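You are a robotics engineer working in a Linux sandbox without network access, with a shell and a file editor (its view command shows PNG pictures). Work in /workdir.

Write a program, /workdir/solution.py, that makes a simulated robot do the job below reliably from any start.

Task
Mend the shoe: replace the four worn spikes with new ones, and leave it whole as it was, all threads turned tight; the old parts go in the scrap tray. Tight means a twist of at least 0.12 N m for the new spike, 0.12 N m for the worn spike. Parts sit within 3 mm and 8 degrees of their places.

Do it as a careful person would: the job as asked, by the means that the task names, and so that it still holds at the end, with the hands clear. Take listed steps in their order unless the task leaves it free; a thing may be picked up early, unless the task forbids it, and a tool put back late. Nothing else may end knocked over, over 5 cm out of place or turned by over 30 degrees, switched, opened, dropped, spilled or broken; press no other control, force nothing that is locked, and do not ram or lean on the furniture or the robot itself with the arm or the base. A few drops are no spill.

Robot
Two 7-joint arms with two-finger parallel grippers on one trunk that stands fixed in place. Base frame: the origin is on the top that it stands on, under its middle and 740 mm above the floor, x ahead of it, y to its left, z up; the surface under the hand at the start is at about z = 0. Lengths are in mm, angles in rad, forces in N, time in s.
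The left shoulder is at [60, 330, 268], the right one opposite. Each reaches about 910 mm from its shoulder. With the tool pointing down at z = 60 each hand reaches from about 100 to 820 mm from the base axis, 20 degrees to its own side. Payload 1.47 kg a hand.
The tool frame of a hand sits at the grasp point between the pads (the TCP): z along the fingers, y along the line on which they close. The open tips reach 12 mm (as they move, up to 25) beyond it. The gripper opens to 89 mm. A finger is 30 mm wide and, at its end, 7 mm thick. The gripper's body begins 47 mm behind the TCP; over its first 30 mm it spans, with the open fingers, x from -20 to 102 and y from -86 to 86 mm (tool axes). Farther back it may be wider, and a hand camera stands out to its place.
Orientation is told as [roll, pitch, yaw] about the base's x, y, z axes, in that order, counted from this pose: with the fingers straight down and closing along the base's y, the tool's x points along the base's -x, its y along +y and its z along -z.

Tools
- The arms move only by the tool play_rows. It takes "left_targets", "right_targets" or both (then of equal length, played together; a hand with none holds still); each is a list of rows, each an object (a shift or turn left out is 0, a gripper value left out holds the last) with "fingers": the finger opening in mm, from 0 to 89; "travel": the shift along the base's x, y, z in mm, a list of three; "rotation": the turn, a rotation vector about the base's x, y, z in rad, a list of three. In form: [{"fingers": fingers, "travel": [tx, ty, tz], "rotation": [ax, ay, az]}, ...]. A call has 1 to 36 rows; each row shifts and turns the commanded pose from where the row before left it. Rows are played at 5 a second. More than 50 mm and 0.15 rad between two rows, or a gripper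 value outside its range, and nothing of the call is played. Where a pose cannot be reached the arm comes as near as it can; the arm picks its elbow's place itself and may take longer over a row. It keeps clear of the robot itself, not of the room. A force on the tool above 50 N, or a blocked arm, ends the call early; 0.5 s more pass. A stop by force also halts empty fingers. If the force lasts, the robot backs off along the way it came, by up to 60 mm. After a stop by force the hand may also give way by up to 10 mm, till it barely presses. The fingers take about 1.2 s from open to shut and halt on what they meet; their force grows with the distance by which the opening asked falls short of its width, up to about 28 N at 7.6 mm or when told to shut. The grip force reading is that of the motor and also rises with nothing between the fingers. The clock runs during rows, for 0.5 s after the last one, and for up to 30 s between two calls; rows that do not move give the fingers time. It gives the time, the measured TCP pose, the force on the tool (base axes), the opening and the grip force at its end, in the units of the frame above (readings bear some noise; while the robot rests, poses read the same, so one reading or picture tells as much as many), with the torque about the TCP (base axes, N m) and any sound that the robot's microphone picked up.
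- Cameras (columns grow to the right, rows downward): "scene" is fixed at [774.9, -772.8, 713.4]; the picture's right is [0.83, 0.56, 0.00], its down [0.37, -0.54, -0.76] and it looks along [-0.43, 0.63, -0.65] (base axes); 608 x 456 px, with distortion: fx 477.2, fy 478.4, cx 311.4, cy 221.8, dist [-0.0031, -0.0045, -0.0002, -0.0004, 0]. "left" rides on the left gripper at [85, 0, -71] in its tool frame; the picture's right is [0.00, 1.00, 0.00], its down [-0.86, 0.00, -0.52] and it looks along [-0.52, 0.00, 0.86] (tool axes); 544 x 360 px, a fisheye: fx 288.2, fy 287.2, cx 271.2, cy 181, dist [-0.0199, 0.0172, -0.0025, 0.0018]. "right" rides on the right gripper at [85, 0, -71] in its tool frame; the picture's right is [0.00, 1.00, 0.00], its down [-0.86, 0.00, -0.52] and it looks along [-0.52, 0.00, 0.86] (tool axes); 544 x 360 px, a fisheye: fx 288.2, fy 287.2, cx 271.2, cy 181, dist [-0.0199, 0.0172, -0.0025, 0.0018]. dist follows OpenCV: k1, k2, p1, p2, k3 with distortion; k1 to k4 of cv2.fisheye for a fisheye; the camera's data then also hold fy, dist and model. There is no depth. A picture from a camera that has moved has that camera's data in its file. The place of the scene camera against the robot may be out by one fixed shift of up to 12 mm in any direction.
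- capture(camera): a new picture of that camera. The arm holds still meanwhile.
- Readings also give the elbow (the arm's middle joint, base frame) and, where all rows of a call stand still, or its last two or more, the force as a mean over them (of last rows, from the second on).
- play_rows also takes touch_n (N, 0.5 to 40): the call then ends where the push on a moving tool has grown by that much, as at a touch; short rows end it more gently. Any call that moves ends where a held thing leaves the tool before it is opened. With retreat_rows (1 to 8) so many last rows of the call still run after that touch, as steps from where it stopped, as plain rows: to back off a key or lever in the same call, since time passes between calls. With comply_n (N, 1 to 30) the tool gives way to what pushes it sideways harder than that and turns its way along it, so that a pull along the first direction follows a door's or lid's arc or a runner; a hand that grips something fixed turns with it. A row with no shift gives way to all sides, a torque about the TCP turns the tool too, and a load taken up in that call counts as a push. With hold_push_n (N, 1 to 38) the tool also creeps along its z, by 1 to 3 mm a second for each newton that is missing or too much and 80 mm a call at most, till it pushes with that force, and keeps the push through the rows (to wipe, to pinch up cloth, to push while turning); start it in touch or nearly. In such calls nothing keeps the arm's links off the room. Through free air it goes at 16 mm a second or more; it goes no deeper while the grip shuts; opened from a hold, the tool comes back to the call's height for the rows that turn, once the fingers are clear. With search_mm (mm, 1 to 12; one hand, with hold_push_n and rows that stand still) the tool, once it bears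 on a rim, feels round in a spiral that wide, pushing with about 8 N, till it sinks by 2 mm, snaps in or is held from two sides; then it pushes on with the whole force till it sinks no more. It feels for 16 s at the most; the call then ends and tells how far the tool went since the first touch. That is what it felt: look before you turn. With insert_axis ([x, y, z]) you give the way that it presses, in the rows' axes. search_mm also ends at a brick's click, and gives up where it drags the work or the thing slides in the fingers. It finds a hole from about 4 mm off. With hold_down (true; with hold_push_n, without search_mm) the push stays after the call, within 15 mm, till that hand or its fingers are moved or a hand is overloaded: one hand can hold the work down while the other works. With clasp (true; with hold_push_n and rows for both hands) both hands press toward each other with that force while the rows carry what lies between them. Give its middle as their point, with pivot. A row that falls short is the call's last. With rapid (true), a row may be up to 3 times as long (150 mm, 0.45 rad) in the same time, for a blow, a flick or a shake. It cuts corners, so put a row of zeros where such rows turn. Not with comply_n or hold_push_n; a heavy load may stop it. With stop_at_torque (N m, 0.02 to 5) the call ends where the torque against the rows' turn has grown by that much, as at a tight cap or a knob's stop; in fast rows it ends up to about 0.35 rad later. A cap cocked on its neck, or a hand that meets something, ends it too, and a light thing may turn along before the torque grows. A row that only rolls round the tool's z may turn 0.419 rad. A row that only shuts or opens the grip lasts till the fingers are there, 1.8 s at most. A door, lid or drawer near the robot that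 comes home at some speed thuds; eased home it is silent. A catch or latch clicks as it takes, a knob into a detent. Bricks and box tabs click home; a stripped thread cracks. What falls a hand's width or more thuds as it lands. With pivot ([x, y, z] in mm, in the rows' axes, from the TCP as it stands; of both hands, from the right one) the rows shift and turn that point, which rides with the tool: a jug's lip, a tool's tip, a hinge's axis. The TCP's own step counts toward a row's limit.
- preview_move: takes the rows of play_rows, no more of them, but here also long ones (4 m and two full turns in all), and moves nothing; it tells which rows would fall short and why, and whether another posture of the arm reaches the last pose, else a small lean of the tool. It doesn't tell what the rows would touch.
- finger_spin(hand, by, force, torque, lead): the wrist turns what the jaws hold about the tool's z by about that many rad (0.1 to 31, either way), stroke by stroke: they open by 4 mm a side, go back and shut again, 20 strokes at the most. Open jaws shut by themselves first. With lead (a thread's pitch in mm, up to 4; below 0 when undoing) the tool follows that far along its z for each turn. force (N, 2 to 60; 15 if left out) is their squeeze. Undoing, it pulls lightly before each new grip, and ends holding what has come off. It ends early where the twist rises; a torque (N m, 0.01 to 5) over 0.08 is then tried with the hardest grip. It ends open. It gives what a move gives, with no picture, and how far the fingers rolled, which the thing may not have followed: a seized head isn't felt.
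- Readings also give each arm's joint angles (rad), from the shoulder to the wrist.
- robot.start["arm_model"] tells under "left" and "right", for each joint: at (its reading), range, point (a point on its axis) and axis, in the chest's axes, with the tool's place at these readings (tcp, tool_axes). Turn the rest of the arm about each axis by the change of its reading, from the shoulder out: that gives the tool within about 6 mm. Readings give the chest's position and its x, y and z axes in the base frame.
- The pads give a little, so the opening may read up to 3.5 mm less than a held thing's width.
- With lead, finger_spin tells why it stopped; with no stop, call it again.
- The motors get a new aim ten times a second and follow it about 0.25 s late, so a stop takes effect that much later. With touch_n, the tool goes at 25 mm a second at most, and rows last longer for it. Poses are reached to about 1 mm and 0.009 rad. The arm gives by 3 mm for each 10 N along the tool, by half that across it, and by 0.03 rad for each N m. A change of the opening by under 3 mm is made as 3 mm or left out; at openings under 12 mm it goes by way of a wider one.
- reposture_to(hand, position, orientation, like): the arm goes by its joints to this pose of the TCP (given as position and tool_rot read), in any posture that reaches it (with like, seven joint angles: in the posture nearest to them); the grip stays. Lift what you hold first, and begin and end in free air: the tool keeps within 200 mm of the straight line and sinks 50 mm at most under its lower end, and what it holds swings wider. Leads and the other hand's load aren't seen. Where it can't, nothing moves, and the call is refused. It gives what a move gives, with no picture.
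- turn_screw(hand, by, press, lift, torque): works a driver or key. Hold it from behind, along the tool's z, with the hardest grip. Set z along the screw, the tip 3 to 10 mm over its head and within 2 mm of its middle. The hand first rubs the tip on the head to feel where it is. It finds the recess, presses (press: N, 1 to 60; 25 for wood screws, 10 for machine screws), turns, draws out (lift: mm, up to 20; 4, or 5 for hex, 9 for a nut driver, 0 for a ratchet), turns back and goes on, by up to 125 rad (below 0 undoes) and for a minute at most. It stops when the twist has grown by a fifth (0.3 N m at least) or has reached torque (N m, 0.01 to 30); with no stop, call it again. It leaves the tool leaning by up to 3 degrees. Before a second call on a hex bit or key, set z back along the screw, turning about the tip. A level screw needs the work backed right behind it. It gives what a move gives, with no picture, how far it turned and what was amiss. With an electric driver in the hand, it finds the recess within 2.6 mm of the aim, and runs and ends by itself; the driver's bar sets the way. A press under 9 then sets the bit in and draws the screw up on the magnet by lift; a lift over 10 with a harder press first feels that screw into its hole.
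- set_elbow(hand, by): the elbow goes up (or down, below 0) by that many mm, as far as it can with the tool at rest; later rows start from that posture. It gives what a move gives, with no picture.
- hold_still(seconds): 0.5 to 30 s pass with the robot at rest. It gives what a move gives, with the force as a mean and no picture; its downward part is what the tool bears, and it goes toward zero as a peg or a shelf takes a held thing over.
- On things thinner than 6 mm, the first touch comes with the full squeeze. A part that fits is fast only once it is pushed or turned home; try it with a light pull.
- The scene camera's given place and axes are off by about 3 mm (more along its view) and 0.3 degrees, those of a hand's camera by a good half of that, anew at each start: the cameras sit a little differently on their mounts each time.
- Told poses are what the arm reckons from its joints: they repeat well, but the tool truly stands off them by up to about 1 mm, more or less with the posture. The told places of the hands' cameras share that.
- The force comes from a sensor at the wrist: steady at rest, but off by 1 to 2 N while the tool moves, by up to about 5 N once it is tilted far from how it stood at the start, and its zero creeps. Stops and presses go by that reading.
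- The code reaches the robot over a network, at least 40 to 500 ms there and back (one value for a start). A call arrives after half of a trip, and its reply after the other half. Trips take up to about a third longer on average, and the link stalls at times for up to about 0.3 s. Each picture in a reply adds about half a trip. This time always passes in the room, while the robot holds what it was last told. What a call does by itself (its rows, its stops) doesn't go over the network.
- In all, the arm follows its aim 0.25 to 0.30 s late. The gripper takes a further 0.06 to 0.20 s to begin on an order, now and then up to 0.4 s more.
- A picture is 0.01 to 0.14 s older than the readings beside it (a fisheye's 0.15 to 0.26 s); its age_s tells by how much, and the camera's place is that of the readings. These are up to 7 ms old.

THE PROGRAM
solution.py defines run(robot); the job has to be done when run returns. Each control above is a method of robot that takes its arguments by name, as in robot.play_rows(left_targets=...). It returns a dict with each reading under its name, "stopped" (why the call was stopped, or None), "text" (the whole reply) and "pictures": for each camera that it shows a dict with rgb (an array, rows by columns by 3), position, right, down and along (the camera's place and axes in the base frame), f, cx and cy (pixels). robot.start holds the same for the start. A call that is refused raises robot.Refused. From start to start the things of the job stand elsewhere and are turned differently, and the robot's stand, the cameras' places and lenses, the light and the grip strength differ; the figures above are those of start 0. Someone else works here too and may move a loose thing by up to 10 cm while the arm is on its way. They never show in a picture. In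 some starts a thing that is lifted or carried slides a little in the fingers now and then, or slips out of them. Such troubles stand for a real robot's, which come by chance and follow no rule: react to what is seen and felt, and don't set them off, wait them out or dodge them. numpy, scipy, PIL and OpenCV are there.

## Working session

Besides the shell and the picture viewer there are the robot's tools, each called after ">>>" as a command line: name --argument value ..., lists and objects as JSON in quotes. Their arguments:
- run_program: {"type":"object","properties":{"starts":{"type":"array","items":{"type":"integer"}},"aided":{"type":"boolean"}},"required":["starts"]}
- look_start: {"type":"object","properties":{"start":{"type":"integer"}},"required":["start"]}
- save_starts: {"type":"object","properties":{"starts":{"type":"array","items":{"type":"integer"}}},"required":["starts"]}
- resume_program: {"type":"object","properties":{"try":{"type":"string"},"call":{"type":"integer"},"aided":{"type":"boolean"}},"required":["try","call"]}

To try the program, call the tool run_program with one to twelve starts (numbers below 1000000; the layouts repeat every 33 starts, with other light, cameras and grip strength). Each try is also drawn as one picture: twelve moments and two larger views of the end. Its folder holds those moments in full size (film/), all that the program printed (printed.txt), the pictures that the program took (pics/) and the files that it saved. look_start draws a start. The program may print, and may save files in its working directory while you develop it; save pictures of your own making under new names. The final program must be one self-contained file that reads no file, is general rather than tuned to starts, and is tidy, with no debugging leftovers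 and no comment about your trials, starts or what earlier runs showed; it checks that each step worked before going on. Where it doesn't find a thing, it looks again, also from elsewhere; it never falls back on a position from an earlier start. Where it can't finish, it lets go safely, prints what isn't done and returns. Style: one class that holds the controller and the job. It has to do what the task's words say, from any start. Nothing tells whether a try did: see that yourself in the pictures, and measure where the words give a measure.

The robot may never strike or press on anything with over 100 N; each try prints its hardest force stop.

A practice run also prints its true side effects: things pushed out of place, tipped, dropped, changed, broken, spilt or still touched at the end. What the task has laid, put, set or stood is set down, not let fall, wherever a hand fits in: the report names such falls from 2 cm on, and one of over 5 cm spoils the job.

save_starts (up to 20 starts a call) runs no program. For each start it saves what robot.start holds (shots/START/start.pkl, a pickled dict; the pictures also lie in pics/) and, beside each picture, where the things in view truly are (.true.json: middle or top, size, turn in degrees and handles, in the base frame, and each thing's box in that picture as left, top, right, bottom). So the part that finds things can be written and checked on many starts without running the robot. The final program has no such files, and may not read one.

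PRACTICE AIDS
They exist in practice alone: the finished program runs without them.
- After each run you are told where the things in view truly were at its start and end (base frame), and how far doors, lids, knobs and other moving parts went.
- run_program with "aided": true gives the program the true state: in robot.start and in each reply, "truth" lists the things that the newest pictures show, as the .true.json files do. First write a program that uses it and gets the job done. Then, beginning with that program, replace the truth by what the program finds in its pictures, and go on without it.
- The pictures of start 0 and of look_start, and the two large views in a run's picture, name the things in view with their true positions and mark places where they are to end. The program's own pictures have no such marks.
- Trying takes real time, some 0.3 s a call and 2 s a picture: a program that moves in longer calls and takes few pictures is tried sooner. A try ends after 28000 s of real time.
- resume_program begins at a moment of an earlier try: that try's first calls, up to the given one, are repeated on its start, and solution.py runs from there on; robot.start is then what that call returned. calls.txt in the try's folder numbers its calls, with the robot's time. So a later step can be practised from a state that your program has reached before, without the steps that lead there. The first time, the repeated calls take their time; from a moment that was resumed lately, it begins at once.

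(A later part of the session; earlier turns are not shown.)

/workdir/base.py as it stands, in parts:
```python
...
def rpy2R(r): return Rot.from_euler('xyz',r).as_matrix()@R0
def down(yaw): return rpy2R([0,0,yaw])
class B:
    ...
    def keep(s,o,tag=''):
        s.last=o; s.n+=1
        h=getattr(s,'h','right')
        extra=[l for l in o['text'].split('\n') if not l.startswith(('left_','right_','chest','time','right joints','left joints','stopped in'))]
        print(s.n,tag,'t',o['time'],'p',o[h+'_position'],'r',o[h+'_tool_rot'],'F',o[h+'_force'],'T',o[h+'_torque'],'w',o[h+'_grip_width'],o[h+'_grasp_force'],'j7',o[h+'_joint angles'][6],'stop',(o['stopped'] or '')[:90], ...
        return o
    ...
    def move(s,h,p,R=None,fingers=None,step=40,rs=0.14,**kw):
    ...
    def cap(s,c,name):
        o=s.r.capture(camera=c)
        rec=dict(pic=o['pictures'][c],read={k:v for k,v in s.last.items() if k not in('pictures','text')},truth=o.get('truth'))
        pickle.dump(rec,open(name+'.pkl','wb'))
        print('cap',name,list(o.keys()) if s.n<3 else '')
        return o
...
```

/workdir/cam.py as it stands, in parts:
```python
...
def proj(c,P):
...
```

View /workdir/v/a.png

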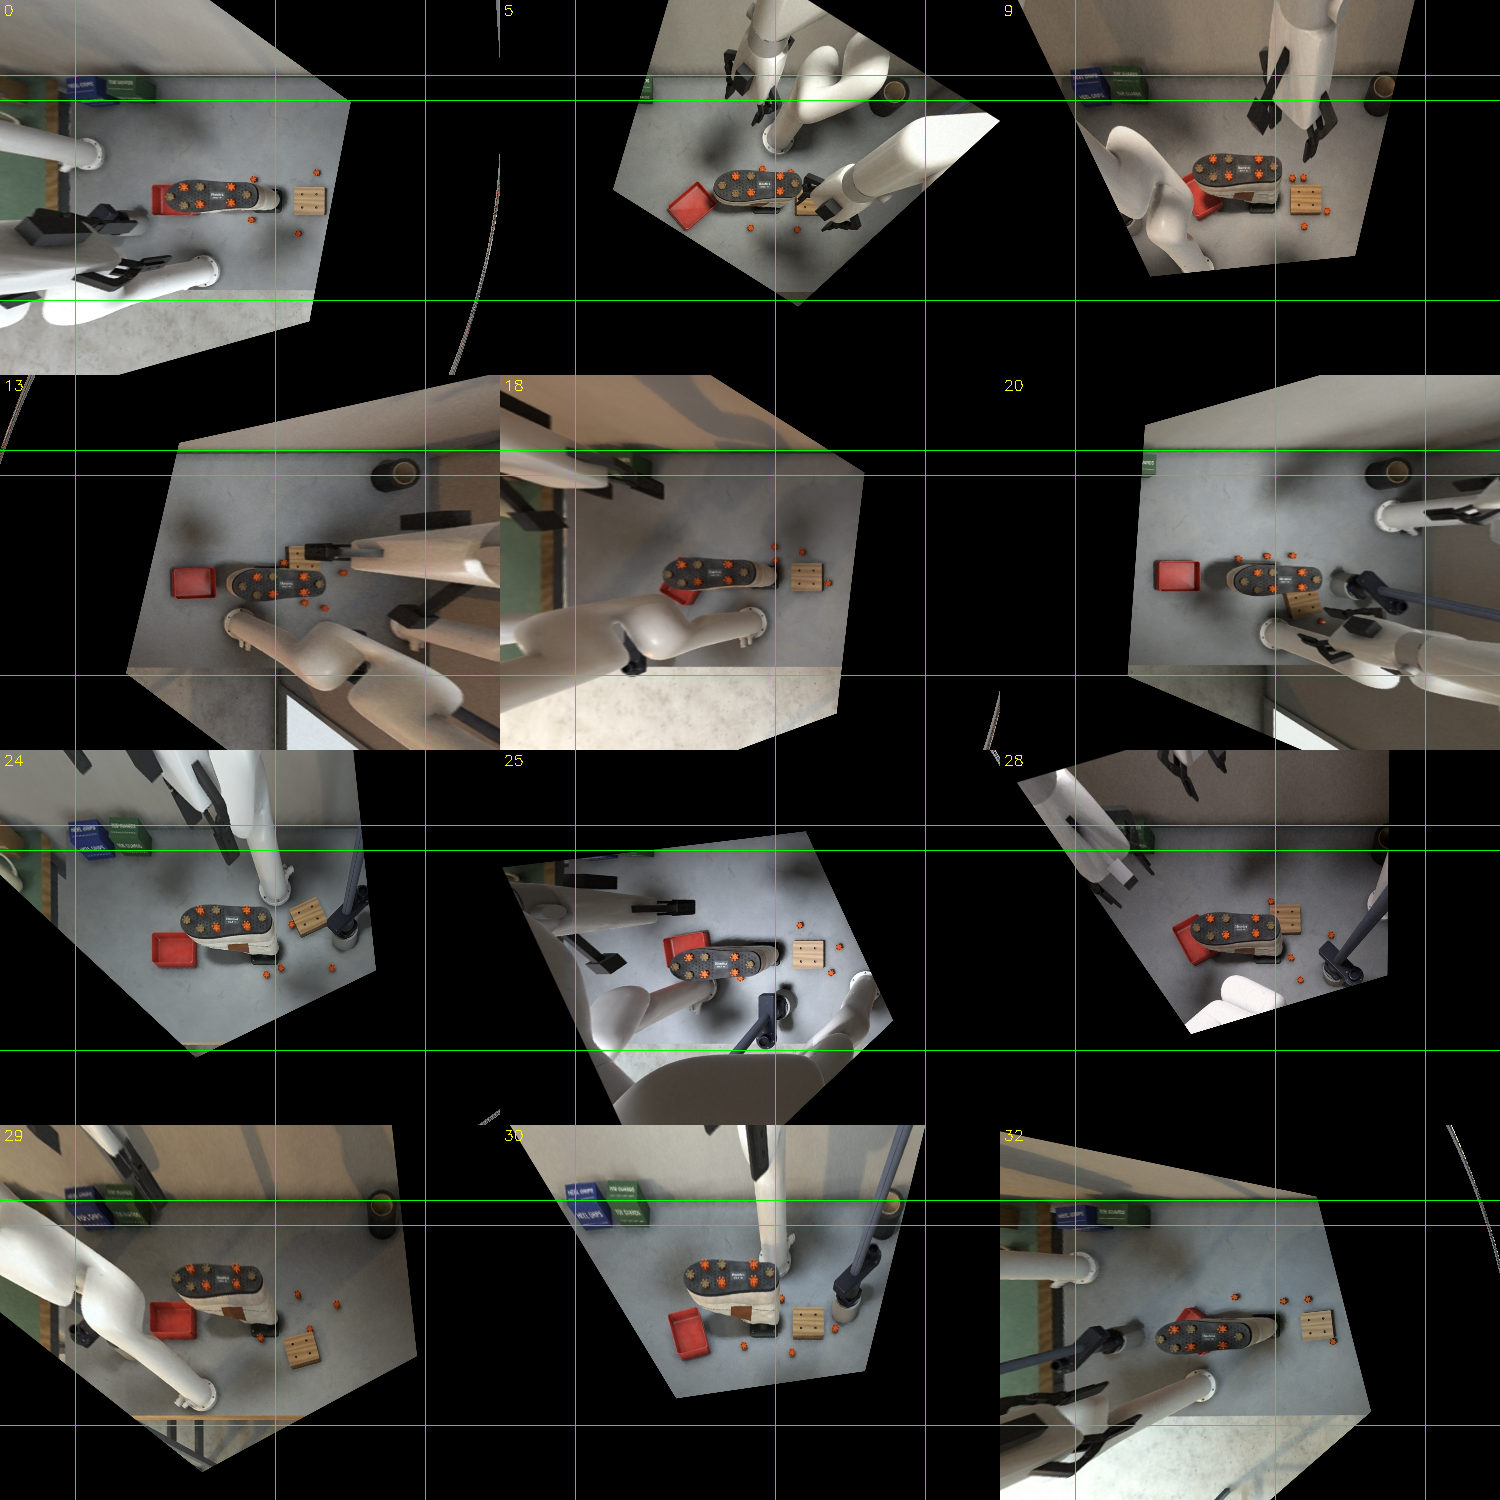

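View /workdir/v/b.png

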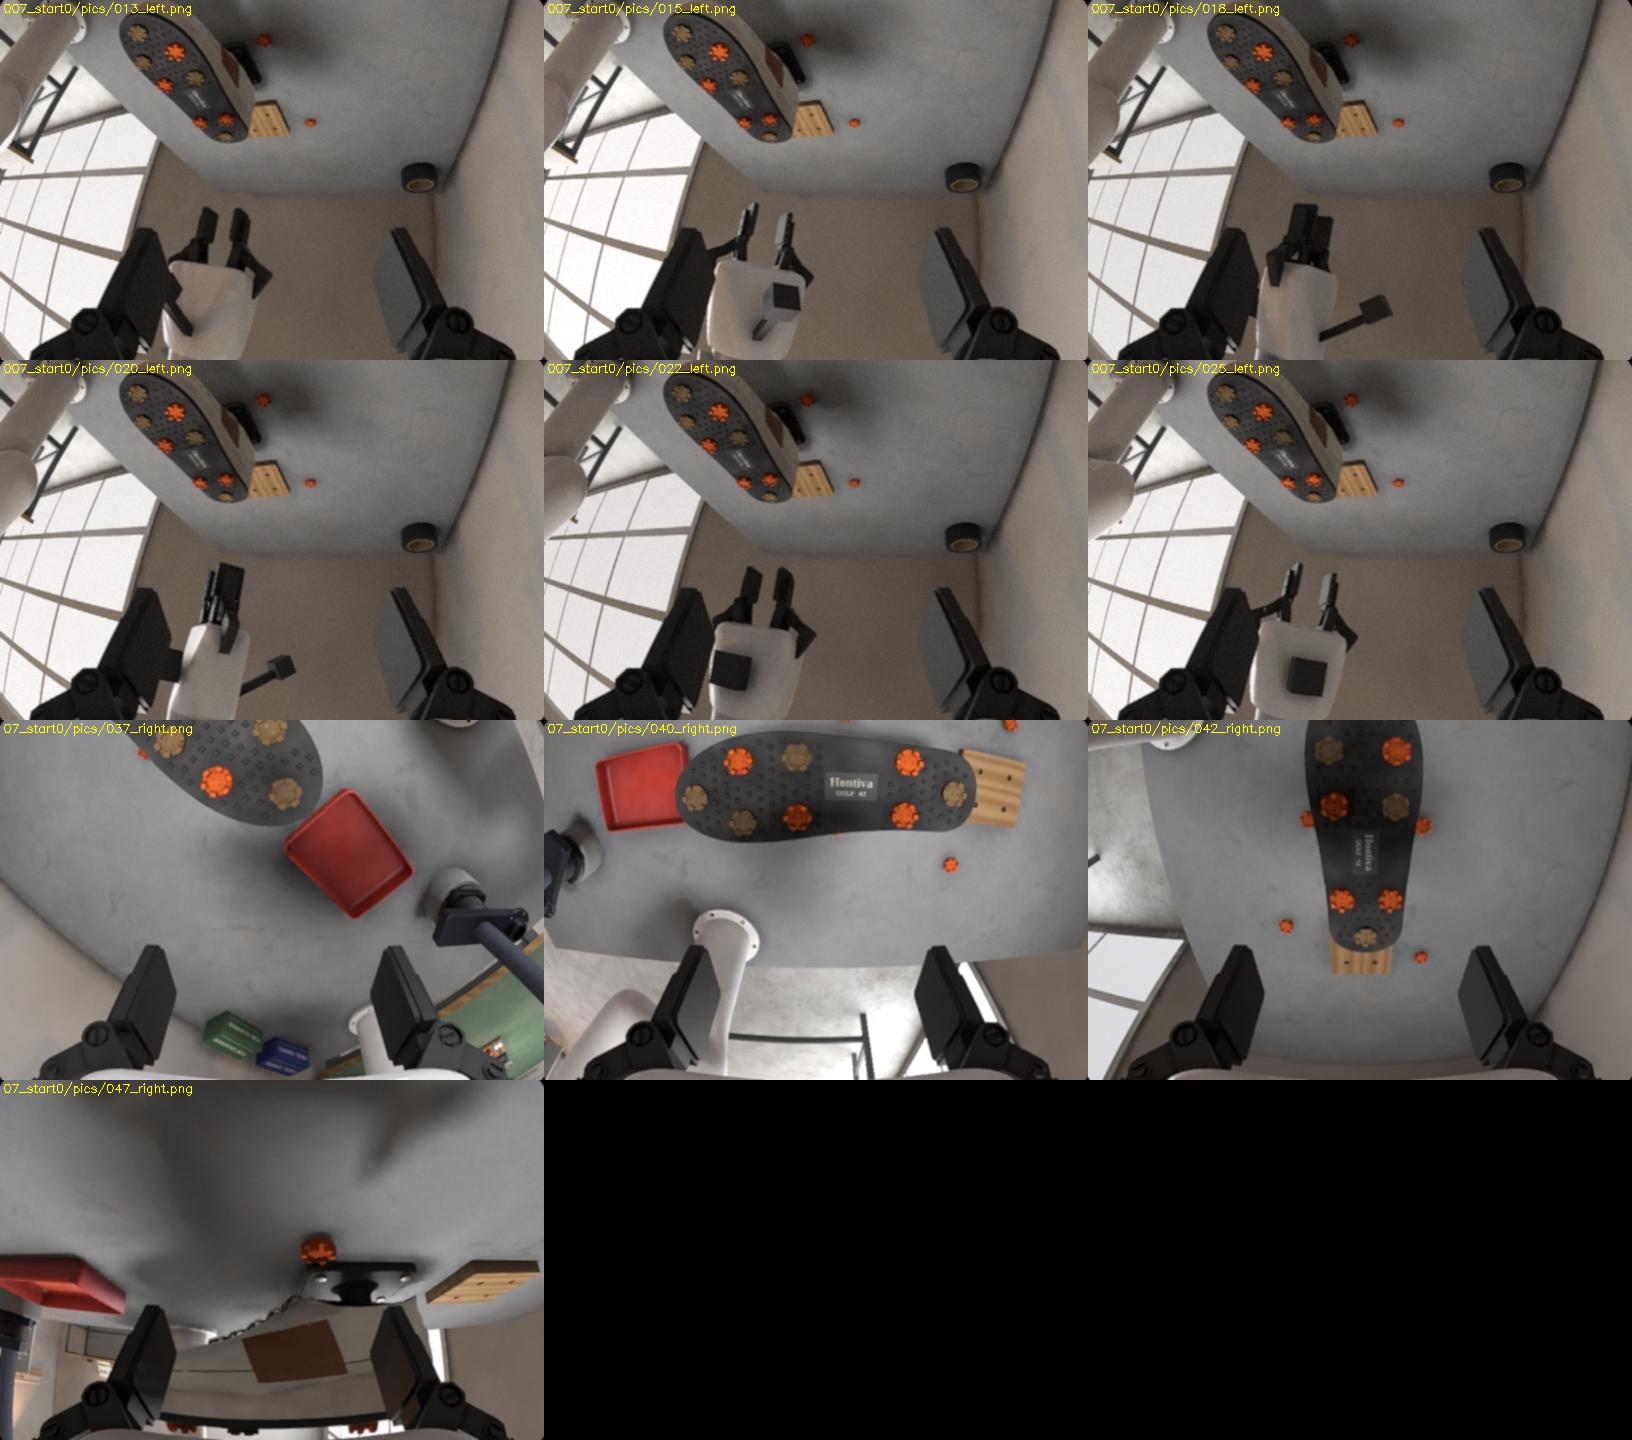

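```bash
cd /workdir; python3 - <<'E'
import re
s=open('base.py').read()
s=s.replace("        s.last=o; s.n+=1\n","        s.last=o; s.n+=1; s.log.append((tag,{k:v for k,v in o.items() if k not in('pictures','truth')})); pickle.dump(s.log,open('log.pkl','wb'))\n")
s=s.replace("'j7',o[h+'_joint angles'][6]","'q',o[h+'_joint angles']")
open('base.py','w').write(s)
E
cat > e5.py <<'E'
def run(robot):
    b=B(robot); h='right'; b.h=h; b.keep(robot.start,'start')
    for p,y in [([376,-434,250],0),([376,-434,250],1),([376,-434,250],2),([376,-434,250],3),([376,-434,250],4),([376,-434,250],5),([376,-434,250],3),([600,-434,250],3),([600,-200,250],3),([300,-600,250],3),([300,-600,60],3),([300,-600,250],3),([250,-330,250],3),([200,-330,250],3),([250,-330,40],3),([250,-330,250],3),([376,-434,250],3),([376,-434,250],3)]:
        b.move(h,p,down(y)); 
    b.cap('scene','k0')
    b.keep(robot.hold_still(seconds=3),'still')
    b.keep(robot.set_elbow(hand=h,by=-80),'elbow'); b.cap('scene','k1')
    b.move(h,[400,-434,250]);b.move(h,[376,-434,250]);b.move(h,[500,-434,250]);b.move(h,[376,-434,250])
    b.keep(robot.set_elbow(hand=h,by=200),'elbow')
    b.keep(robot.reposture_to(hand=h,position=[376,-434,250],orientation=[0,0,3],like=[-0.32,-0.6,0,1.0,0,1.6,-0.2]),'repost'); b.cap('scene','k2')
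    b.keep(robot.reposture_to(hand=h,position=[396,-434,250],orientation=[0,0,3],like=[-0.32,-0.6,0,1.0,0,1.6,-0.2]),'repost')
    b.keep(robot.reposture_to(hand=h,position=[500,-300,250],orientation=[0,0,2],like=[0.07,-0.3,0,1.2,0,1.5,1.2]),'repost'); b.cap('scene','k3')
    b.keep(robot.reposture_to(hand=h,position=[500,-300,250],orientation=[0,0,2],like=[0.6,-0.3,-0.5,1.2,-0.2,1.5,1.2]),'repost'); b.cap('scene','k4')
    b.keep(robot.reposture_to(hand=h,position=[500,-500,120],orientation=[0,1.0,2],like=[-0.3,0,0,1.2,0,1.5,1.2]),'repost'); b.cap('scene','k5')
    b.move(h,[500,-500,200]);b.move(h,[500,-500,200],rpy2R([0,0.5,2]));b.move(h,[500,-500,200],rpy2R([0,0,2]));b.move(h,[500,-500,200],rpy2R([0,-0.5,2]))
E
cat base.py e5.py > solution.py
```

```text
(no output)
```

>>> run_program --starts '[0]' --aided true

```text
start 0: the program ran to its end; ended at 70 s after 40 calls; force stops 0; side effects: none; picture: runs/008_start0/film.png
truly, at the start (base frame, mm): new spike middle [659.0, -372.0, 7.0], turned 9.0 degrees; new spike middle [342.0, -323.0, 7.0], turned -84.0 degrees; new spike middle [344.0, -179.0, 141.0], turned -45.0 degrees; new spike middle [342.0, -255.0, 141.0], turned -45.0 degrees; new spike middle [435.0, -494.0, 7.0], turned -92.0 degrees; new spike middle [416.0, -322.0, 141.0], turned -45.0 degrees; new spike middle [452.0, -286.0, 141.0], turned -45.0 degrees; new spike middle [462.0, -214.0, 7.0], turned -110.0 degrees; worn spike middle [290.0, -168.0, 140.0], turned -45.0 degrees; worn spike middle [303.0, -221.0, 140.0], turned -45.0 degrees; worn spike middle [382.0, -215.0, 140.0], turned -45.0 degrees; worn spike middle [470.0, -339.0, 140.0], turned -45.0 degrees; scrap top [191.0, -64.0, 4.0], turned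 -45.0 degrees; spike block middle [562.0, -435.0, 8.0], turned -45.0 degrees; scrap tray middle [191.0, -64.0, 15.0], turned -45.0 degrees
truly, at the end (base frame, mm): new spike middle [659.0, -372.0, 7.0], turned 9.0 degrees; new spike middle [342.0, -323.0, 7.0], turned -84.0 degrees; new spike middle [344.0, -179.0, 141.0], turned -45.0 degrees; new spike middle [342.0, -255.0, 141.0], turned -45.0 degrees; new spike middle [435.0, -494.0, 7.0], turned -92.0 degrees; new spike middle [416.0, -322.0, 141.0], turned -45.0 degrees; new spike middle [452.0, -286.0, 141.0], turned -45.0 degrees; new spike middle [462.0, -214.0, 7.0], turned -110.0 degrees; worn spike middle [290.0, -168.0, 140.0], turned -45.0 degrees; worn spike middle [303.0, -221.0, 140.0], turned -45.0 degrees; worn spike middle [382.0, -215.0, 140.0], turned -45.0 degrees; worn spike middle [470.0, -339.0, 140.0], turned -45.0 degrees; scrap top [191.0, -64.0, 4.0], turned -45.0 degrees; spike block middle [562.0, -435.0, 8.0], turned -45.0 degrees; scrap tray middle [191.0, -64.0, 15.0], turned -45.0 degrees
 376 -434  250] t 48.5 p [375.3, -434.0, 250.3] r [0.0, 0.0, 2.997] F [-0.1, -0.3, -0.4] T [0.03, 0.0, 0.0] w 88.8 0.1 q [1.426, -1.548, -0.887, 2.306, -1.054, 2.04, 0.869] stop  []
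24 move [ 500 -434  250] t 50.0 p [501.1, -434.0, 249.6] r [0.006, -0.007, 2.997] F [-0.3, 0.2, -0.5] T [-0.03, -0.04, -0.02] w 88.8 0.1 q [1.737, -1.4, -1.075, 1.93, -1.213, 1.967, 0.784] stop  []
25 move [ 376 -434  250] t 51.7 p [375.4, -433.8, 250.0] r [0.004, -0.002, 2.997] F [-0.2, 0.2, -0.3] T [-0.02, -0.03, 0.0] w 88.8 0.1 q [1.426, -1.541, -0.89, 2.307, -1.054, 2.039, 0.869] stop  []
26 elbow t 53.4 p [375.4, -433.7, 249.8] r [0.005, -0.005, 2.997] F [0.0, 0.0, -0.3] T [-0.01, 0.0, 0.0] w 88.8 0.1 q [0.698, -0.749, -0.801, 2.402, -0.529, 1.354, 0.325] stop  []
27 repost t 54.4 p [375.3, -433.7, 250.2] r [0.004, -0.005, 2.997] F [-0.5, 0.2, -0.7] T [-0.04, -0.06, -0.01] w 88.8 0.0 q [0.644, -0.716, -0.768, 2.405, -0.49, 1.332, 0.29] stop  []
cap k2 
28 repost t 56.5 p [395.5, -433.3, 250.3] r [-0.002, -0.005, 2.999] F [-0.1, 0.3, -0.5] T [-0.05, -0.01, -0.01] w 88.8 0.1 q [-0.201, -0.415, -0.086, 2.379, -0.037, 1.182, -0.122] stop  []
29 repost t 59.7 p [499.7, -300.7, 250.3] r [-0.001, -0.002, 2.002] F [-0.2, 0.3, -0.2] T [-0.04, -0.02, 0.0] w 88.8 0.2 q [-0.021, -0.112, 0.082, 2.1, 0.012, 1.152, 1.196] stop  []
cap k3 
30 repost t 60.9 p [499.7, -300.6, 250.3] r [-0.001, -0.002, 2.002] F [-0.1, 0.2, -0.3] T [-0.04, -0.02, 0.0] w 88.8 0.1 q [-0.021, -0.112, 0.084, 2.1, 0.012, 1.152, 1.196] stop  []
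cap k4 
31 repost t 63.8 p [500.0, -500.2, 119.7] r [-0.005, 0.997, 1.991] F [-0.1, -0.1, -0.5] T [-0.03, -0.03, -0.01] w 88.8 0.0 q [1.206, 0.401, -1.363, 2.492, -1.503, 0.464, 2.482] stop  []
cap k5 
32 move [ 500 -500  200] t 65.5 p [500.2, -500.2, 200.5] r [0.005, 1.0, 2.0] F [-0.3, -0.4, -0.3] T [0.02, -0.03, 0.02] w 88.8 0.1 q [1.791, 0.358, -1.967, 2.52, -1.257, 0.518, 2.103] stop  []
33 move [ 500 -500  200] t 67.0 p [500.0, -499.7, 200.0] r [-0.005, 0.497, 2.005] F [-0.1, -0.5, -0.2] T [0.06, -0.01, 0.01] w 88.8 0.0 q [2.126, 0.192, -2.396, 2.41, -0.447, 0.588, 1.216] stop  []
34 move [ 500 -500  200] t 68.5 p [500.3, -500.4, 200.4] r [0.002, 0.0, 2.002] F [-0.4, 0.0, -0.4] T [-0.01, -0.05, -0.01] w 88.8 0.1 q [2.108, -0.049, -2.468, 2.079, -0.038, 1.028, 0.799] stop  []
35 move [ 500 -500  200] t 70.0 p [499.1, -500.4, 199.8] r [0.003, -0.496, 1.997] F [-0.2, 0.4, -0.2] T [-0.06, -0.03, 0.0] w 88.8 0.0 q [2.133, -0.405, -2.548, 1.676, 0.099, 1.506, 0.707] stop  []
```

```bash
cd /workdir; cat > kin.py <<'E'
import numpy as np
from scipy.spatial.transform import Rotation as Rot
R0=np.diag([-1.,1.,-1.])
def rpy2R(r): return Rot.from_euler('xyz',r).as_matrix()@R0
def skew(a): return np.array([[0,-a[2],a[1]],[a[2],0,-a[0]],[-a[1],a[0],0]])
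class Arm:
    def __init__(s,st,h):
        m=st['arm_model'][h]; C=np.array(st['chest axes']).T; c=np.array(st['chest position'])
        s.at=np.array(m['at']); s.lim=np.array(m['range'])
        s.pt=np.array(m['point'])@C.T+c; s.ax=np.array(m['axis'])@C.T; s.ax/=np.linalg.norm(s.ax,axis=1)[:,None]
        s.tcp=C@m['tcp']+c; s.R=C@np.array(m['tool_axes']).T
        s.K=np.array([skew(a) for a in s.ax])
    def frames(s,q):
        R=np.eye(3);t=np.zeros(3);out=[]
        for i in range(7):
            d=q[i]-s.at[i];Q=np.eye(3)+np.sin(d)*s.K[i]+(1-np.cos(d))*s.K[i]@s.K[i]
            t=t+R@(s.pt[i]-Q@s.pt[i]);R=R@Q;out.append((R,t))
        return out
    def fk(s,q):
        F=s.frames(q);R,t=F[-1];p=R@s.tcp+t
        A=np.array([R_@a for (R_,_),a in zip(F,s.ax)]);P=np.array([R_@a+t_ for (R_,t_),a in zip(F,s.pt)])
        return p,R@s.R,np.vstack([np.cross(A,p-P).T,A.T]),P,A
E
python3 - <<'E'
import sys;sys.path.insert(0,'/workdir')
from kin import *;import pickle
np.set_printoptions(precision=3,suppress=True,linewidth=200)
L=pickle.load(open('runs/008_start0/log.pkl','rb'));st=L[0][1];A=Arm(st,'right')
for h in('left','right'):
    B=Arm(st,h);p,R,J,P,Ax=B.fk(np.zeros(7));print(h,p,'\n',R,'\n',np.hstack([P,Ax]))
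qp=None
for tag,o in L:
    q=np.array(o['right_joint angles']);p,R,J,P,_=A.fk(q)
    e=''
    if qp is not None and tag.startswith('move'):
        x=qp.copy();p0,Ra,*_=A.fk(x);rv=Rot.from_matrix(R@Ra.T).as_rotvec()
        for k in np.linspace(0,1,60)[1:]:
            for _ in range(2):
                pp,RR,J,*_=A.fk(x);er=np.r_[p0+(p-p0)*k-pp,Rot.from_matrix(Rot.from_rotvec(rv*k).as_matrix()@Ra@RR.T).as_rotvec()]
                x+=np.linalg.pinv(J)@er
        e=q-x
    print(tag[:24].ljust(24),'%.1f'%o['time'],q,np.round(p-o['right_position'],1),np.round(o['right_elbow']),e);qp=q
E
```

```text
left [ -41.271  330.041 1150.44 ] 
 [[-1. -0. -0.]
 [ 0. -1.  0.]
 [-0.  0.  1.]] 
 [[  59.966  329.988  268.1      0.       0.      -1.   ]
 [  59.966  329.988  268.1      0.       1.      -0.   ]
 [  59.974  330.     561.152    0.       0.      -1.   ]
 [ 112.386  329.972  561.136    0.       1.      -0.   ]
 [  34.857  329.966  903.661    0.       0.      -1.   ]
 [  34.857  329.966  903.661    0.       1.      -0.   ]
 [ -41.191  330.022 1000.64     0.      -0.      -1.   ]]
right [ -40.919 -330.096 1150.45 ] 
 [[-1. -0.  0.]
 [ 0. -1. -0.]
 [ 0. -0.  1.]] 
 [[  59.834 -330.012  268.1      0.       0.       1.   ]
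 [  59.834 -330.012  268.1      0.       1.      -0.   ]
 [  59.852 -330.057  561.108    0.      -0.       1.   ]
 [ 112.439 -330.017  561.129    0.       1.      -0.   ]
 [  34.994 -329.991  903.61     0.      -0.       1.   ]
 [  34.994 -329.991  903.61     0.       1.       0.   ]
 [ -40.956 -330.045 1000.65     0.      -0.       1.   ]]
start                    0.0 [-0.995 -0.555  0.473  2.066  0.244  1.581  2.562] [ 0.  -0.7  0.4] [  17. -221.  542.] 
move [ 376 -434  250]    1.4 [-0.96  -0.571  0.536  2.423  0.297  1.241  2.548] [-0.3 -0.4  0. ] [  13. -216.  539.] [ 0.009  0.003 -0.007  0.    -0.005 -0.002  0.005]
move [ 376 -434  250]    3.8 [-0.733 -0.52   0.349  2.431  0.188  1.211  1.646] [-0.4 -0.4 -0.1] [  -4. -248.  547.] [ 0.013  0.002 -0.011  0.    -0.006 -0.001  0.006]
move [ 376 -434  250]    6.1 [-0.553 -0.504  0.201  2.445  0.106  1.185  0.723] [-0.3 -0.1 -0.1] [ -17. -270.  549.] [-0.022 -0.002  0.019 -0.     0.01   0.001 -0.009]
move [ 376 -434  250]    8.4 [-0.351 -0.483  0.031  2.435  0.01   1.192 -0.183] [-0.9 -0.5 -0.4] [ -24. -298.  552.] [ 0.011  0.    -0.009  0.    -0.005 -0.     0.004]
move [ 376 -434  250]    10.8 [-0.148 -0.494 -0.147  2.438 -0.075  1.194 -1.107] [-0.3  0.2 -0.1] [ -33. -324.  551.] [ 0.011 -0.001 -0.009 -0.    -0.005  0.     0.004]
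move [ 376 -434  250]    13.1 [ 0.028 -0.51  -0.293  2.435 -0.152  1.203 -2.033] [-0.7 -0.2 -0.4] [ -39. -348.  548.] [-0.024  0.004  0.02   0.     0.011 -0.002 -0.01 ]
move [ 376 -434  250]    16.8 [-0.346 -0.483  0.024  2.433  0.01   1.192 -0.183] [-0.1 -0.4  0.7] [ -24. -298.  552.] [ 0.016  0.    -0.014  0.    -0.007 -0.     0.007]
move [ 600 -434  250]    18.9 [-0.272  0.258  0.093  1.653 -0.021  1.234 -0.035] [-0.3  0.4  0.2] [ 182. -359.  538.] [ 0.011 -0.    -0.012  0.     0.003 -0.    -0.002]
move [ 600 -200  250]    20.8 [ 0.03   0.284  0.241  1.627 -0.068  1.239  0.424] [-0.5  1.  -0.1] [ 191. -314.  535.] [ 0.01  -0.001 -0.012  0.     0.004 -0.    -0.002]
move [ 300 -600  250]    24.9 [-0.464 -0.408 -0.332  2.353 -0.143  1.178 -0.583] [-0.2  0.2 -0.3] [ -11. -314.  557.] [-0.031  0.004  0.027  0.     0.012 -0.002 -0.011]
move [ 300 -600   60]    26.7 [-0.428 -0.026 -0.417  2.632 -0.028  0.539 -0.677] [-0.6 -0.  -0.2] [  88. -366.  562.] [ 0.008 -0.    -0.009 -0.    -0.     0.     0.   ]
move [ 300 -600  250]    29.2 [-0.449 -0.41  -0.353  2.354 -0.147  1.175 -0.574] [-0.4 -0.4  0.1] [ -12. -315.  556.] [ 0.009 -0.001 -0.008 -0.    -0.004  0.001  0.003]
move [ 250 -330  250]    31.5 [-0.255 -1.108  0.173  2.749  0.152  1.491 -0.045] [-0.4  0.3  0.3] [-169. -261.  445.] [-0.004 -0.001  0.003 -0.     0.003  0.001 -0.003]
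move [ 200 -330  250]    32.6 [-0.234 -1.337  0.119  2.806  0.122  1.669 -0.058] [-0.4 -0.2  0.2] [-204. -261.  387.] [ 0.003  0.    -0.002  0.    -0.002 -0.     0.003]
move [ 250 -330   40]    35.6 [ 0.853 -1.351 -1.363  3.094 -1.34   1.368  0.951] [ 0.4 -0.4  0.4] [ -88. -577.  343.] [ 1.015 -0.707 -1.665 -0.107 -1.67   0.766  0.998]
move [ 250 -330  250]    37.6 [ 1.066 -1.414 -0.569  2.691 -0.585  1.791  0.958] [-0.  -0.3  0. ] [ -52. -591.  357.] [-0.001  0.001  0.     0.     0.    -0.001 -0.001]
move [ 376 -434  250]    40.1 [ 1.189 -1.248 -0.951  2.342 -0.901  1.745  0.7  ] [0.1 0.  0.3] [  -0. -595.  390.] [-0.002  0.002 -0.     0.     0.001 -0.002 -0.001]
move [ 376 -434  250]    41.0 [ 1.189 -1.248 -0.953  2.339 -0.901  1.745  0.696] [-0.1 -0.1  0.4] [  -0. -595.  390.] [-0.001  0.001 -0.     0.     0.    -0.001 -0.   ]
still                    45.0 [ 1.189 -1.248 -0.953  2.34  -0.901  1.745  0.698] [-0.3  0.1  0.2] [  -0. -595.  390.] 
elbow                    46.2 [ 1.424 -1.543 -0.89   2.302 -1.052  2.035  0.867] [-0.3 -0.6  0.1] [  58. -625.  309.] 
move [ 400 -434  250]    47.4 [ 1.482 -1.515 -0.93   2.241 -1.091  2.021  0.859] [-0.1 -0.7 -0.1] [  76. -623.  316.] [ 0.003 -0.003  0.001 -0.    -0.002  0.003  0.002]
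move [ 376 -434  250]    48.5 [ 1.426 -1.548 -0.887  2.306 -1.054  2.04   0.869] [-0.  -0.1  0.3] [  58. -625.  308.] [ 0.001 -0.001  0.    -0.    -0.     0.001  0.001]
move [ 500 -434  250]    50.0 [ 1.737 -1.4   -1.075  1.93  -1.213  1.967  0.784] [0.2 0.1 0.6] [ 153. -603.  342.] [ 0.    -0.001  0.    -0.    -0.     0.001  0.   ]
move [ 376 -434  250]    51.7 [ 1.426 -1.541 -0.89   2.307 -1.054  2.039  0.869] [-0.2 -0.1 -0.1] [  58. -625.  310.] [-0.002  0.003 -0.001  0.     0.001 -0.003 -0.002]
elbow                    53.4 [ 0.698 -0.749 -0.801  2.402 -0.529  1.354  0.325] [-0.2 -0.2 -0. ] [ -48. -470.  507.] 
repost                   54.4 [ 0.644 -0.716 -0.768  2.405 -0.49   1.332  0.29 ] [-0.1 -0.2  0.2] [ -49. -458.  514.] 
repost                   56.5 [-0.201 -0.415 -0.086  2.379 -0.037  1.182 -0.122] [-0.3 -0.2 -0.3] [ -10. -320.  557.] 
repost                   59.7 [-0.021 -0.112  0.082  2.1    0.012  1.152  1.196] [-0.5 -0.6  0. ] [  80. -326.  565.] 
repost                   60.9 [-0.021 -0.112  0.084  2.1    0.012  1.152  1.196] [-0.6  0.1 -0. ] [  80. -326.  565.] 
repost                   63.8 [ 1.206  0.401 -1.363  2.492 -1.503  0.464  2.482] [-0.1 -0.  -0. ] [ 152. -232.  534.] 
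move [ 500 -500  200]    65.5 [ 1.791  0.358 -1.967  2.52  -1.257  0.518  2.103] [-0.1 -0.2 -0. ] [  89. -238.  550.] [ 0.004 -0.004 -0.003 -0.    -0.003  0.004  0.002]
move [ 500 -500  200]    67.0 [ 2.126  0.192 -2.396  2.41  -0.447  0.588  1.216] [ 0.2  0.7 -0.1] [  81. -296.  563.] [-0.021  0.004  0.021  0.001  0.009 -0.002 -0.006]
move [ 500 -500  200]    68.5 [ 2.108 -0.049 -2.468  2.079 -0.038  1.028  0.799] [-0.7 -0.3 -0.5] [ 116. -361.  559.] [-0.04  -0.001  0.041 -0.    -0.003  0.     0.002]
move [ 500 -500  200]    70.0 [ 2.133 -0.405 -2.548  1.676  0.099  1.506  0.707] [-0.2  0.8 -0.4] [ 167. -446.  520.] [ 0.041  0.012 -0.052 -0.     0.02   0.002 -0.016]
```

```bash
cd /workdir; cat > shape.py <<'E'
# link, end a, end b (zero posture, from the shoulder point), radius
import numpy as np
CAPS=[(0,(0,0,-268),(0,0,-120),46),
(1,(0,0,-120),(0,0,-20),46),(1,(0,-15,0),(0,20,0),50),
(2,(0,70,0),(0,70,70),50),(2,(0,60,80),(0,0,150),48),(2,(0,0,150),(0,0,200),45),
(3,(0,0,200),(52,0,280),45),(3,(52,-15,293),(52,15,293),46),
(4,(52,-65,293),(0,-65,340),45),(4,(0,-60,340),(-25,0,400),42),(4,(-25,0,400),(-25,0,480),40),
(5,(-25,0,480),(-25,-55,570),40),(5,(-25,-55,570),(-25,-55,635),40),
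(6,(-25,0,635),(-101,0,635),45),(6,(-101,0,635),(-101,0,720),42)]
def T(x,y,z): return (-101-x,-y,882.5+z)
CAPS+=[(7,T(0,0,-150),T(0,0,-120),40),(7,T(85,0,-71),T(85,0,-71),20)]
POLE=[((0,0,0),(0,0,30),45),((0,0,100),(0,0,700),16)]
E
cat > overlay.py <<'E'
import sys,pickle,numpy as np,cv2,importlib
from kin import *; from cam import proj
import shape
def caps(st,h,q):
    A=Arm(st,h);F=A.frames(np.array(q));Z=A.frames(np.zeros(7));sh=A.pt[0];out=[]
    for l,a,b,r in shape.CAPS:
        P=[]
        for p in (a,b):
            p=np.array(p,float)*[1,getattr(shape,'MIR',1) if h=='left' else 1,1]+sh
            if l>0:
                Rz,tz=Z[l-1];R,t=F[l-1];p=R@(Rz.T@(p-tz))+t
            P.append(p)
        out.append((P[0],P[1],r,l))
    return out
S=np.random.RandomState(0).randn(600,3);S/=np.linalg.norm(S,axis=1)[:,None]
COL=[(0,0,255),(0,200,0),(255,0,0),(0,200,255),(255,0,255),(255,255,0),(0,100,255),(0,255,120)]
def draw(c,C,k=1.5):
    im=cv2.resize(c['rgb'][...,::-1].copy(),None,fx=k,fy=k,interpolation=cv2.INTER_CUBIC)
    for l in range(8):
        m=np.zeros(im.shape[:2],np.uint8)
        for a,b,r,ll in C:
            if ll!=l: continue
            P=np.vstack([np.array(a)+S*r,np.array(b)+S*r])
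            if ((P-c['position'])@c['along']).min()<30: continue
            uv=((proj(c,P)+.5)*k-.5).astype(np.int32); cv2.fillConvexPoly(m,cv2.convexHull(uv),255)
        cv2.drawContours(im,cv2.findContours(m,cv2.RETR_LIST,cv2.CHAIN_APPROX_NONE)[0],-1,COL[l],1)
    return im
if __name__=='__main__':
    out=[]
    for s in sys.argv[1:]:
        if s.isdigit():
            st=pickle.load(open(f'shots/{s}/start.pkl','rb'));c=st['pictures']['scene'];rd=st
        else:
            st=pickle.load(open(f'shots/0/start.pkl','rb'));d=pickle.load(open(s,'rb'));c=d['pic'];rd=d['read']
        C=sum((caps(st,h,rd[h+'_joint angles']) for h in('left','right')),[])+[(a,b,r,0) for a,b,r in shape.POLE]
        out.append(draw(c,C))
    H=max(o.shape[0] for o in out);W=max(o.shape[1] for o in out)
    out=[np.pad(o,((0,H-o.shape[0]),(0,W-o.shape[1]),(0,0))) for o in out]
    cv2.imwrite('v/a.png',np.vstack([np.hstack(out[i:i+2]) for i in range(0,len(out),2)]))
E
python3 overlay.py 29 19 13 runs/008_start0/k5.pkl
```

```text
(no output)
```

View /workdir/v/a.png

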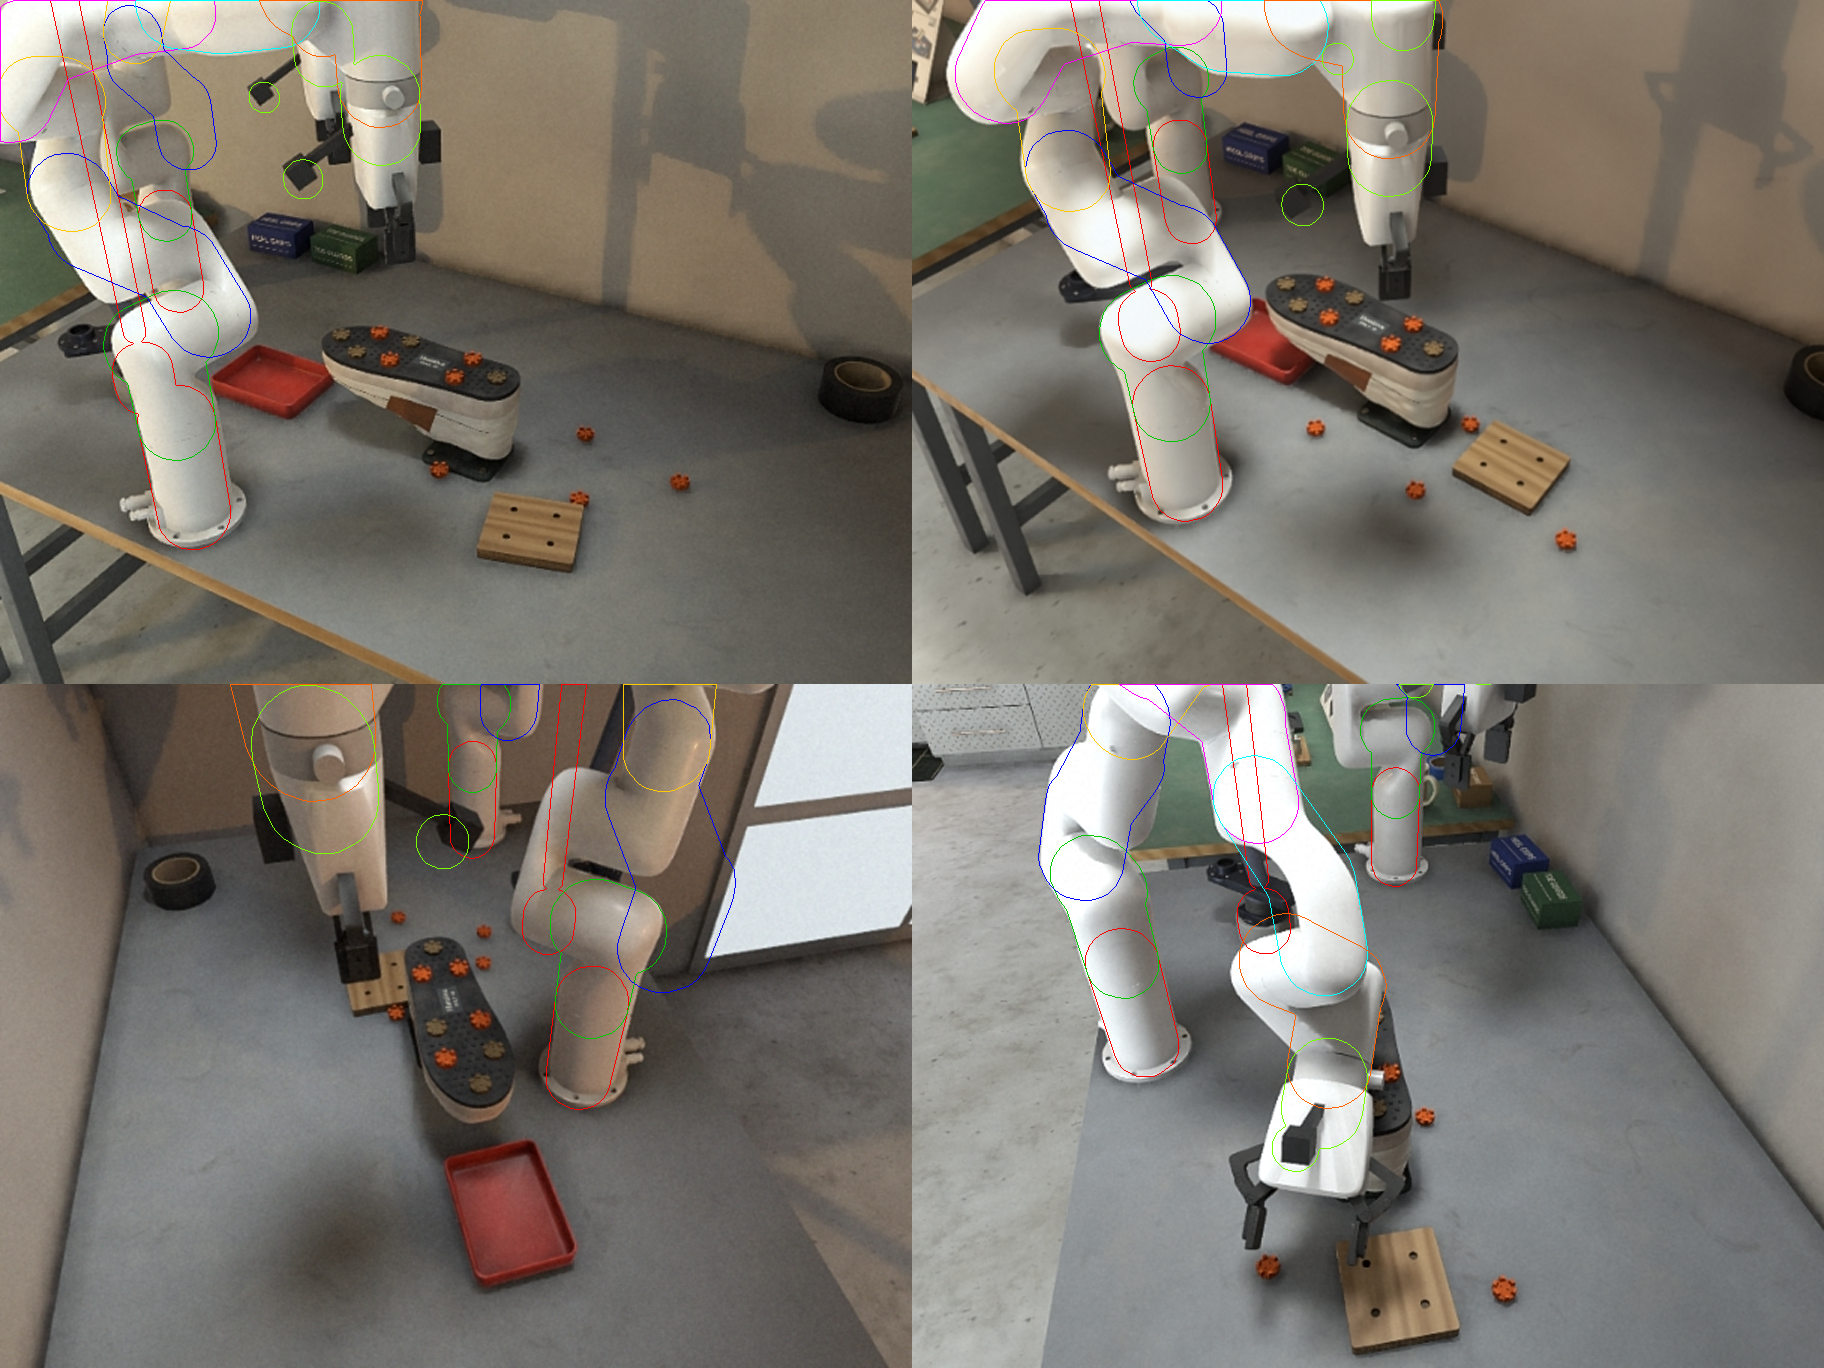

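```bash
cd /workdir; cat > shape.py <<'E'
import numpy as np
MIR=-1
CAPS=[(0,(0,0,-268),(0,0,-120),47),(0,(-40,0,-240),(-85,0,-240),22),
(1,(0,0,-120),(0,0,-20),46),(1,(0,-10,0),(0,30,0),51),
(2,(0,75,0),(0,75,105),51),(2,(0,75,105),(0,0,110),49),(2,(0,0,110),(0,0,200),46),
(3,(0,0,200),(52,0,280),45),(3,(52,-15,293),(52,15,293),46),
(4,(52,-65,293),(-20,-65,365),46),(4,(-20,-65,365),(-25,0,370),44),(4,(-25,0,370),(-25,0,480),40),
(5,(-25,0,480),(-25,-55,570),40),(5,(-25,-55,570),(-25,-55,635),40),
(6,(-25,0,635),(-101,0,625),45),(6,(-101,0,625),(-101,0,720),42)]
def T(x,y,z): return (-101-x,-y,882.5+z)
CAPS+=[(7,T(0,0,-150),T(0,0,-120),40),(7,T(88,0,-76),T(88,0,-76),20),(7,T(88,0,-76),T(30,0,-112),8),(7,T(-42,0,-105),T(-42,0,-85),20),(7,T(0,-32,-67),T(0,32,-67),22),(7,T(0,-27,-95),T(0,27,-95),30),(7,T(0,-52,-142),T(0,52,-142),10)]
POLE=[((0,0,0),(0,0,30),45),((0,0,100),(0,0,700),18),((-70,0,100),(50,0,100),28)]
E
python3 overlay.py 22 25 26 30
```

```text
(no output)
```

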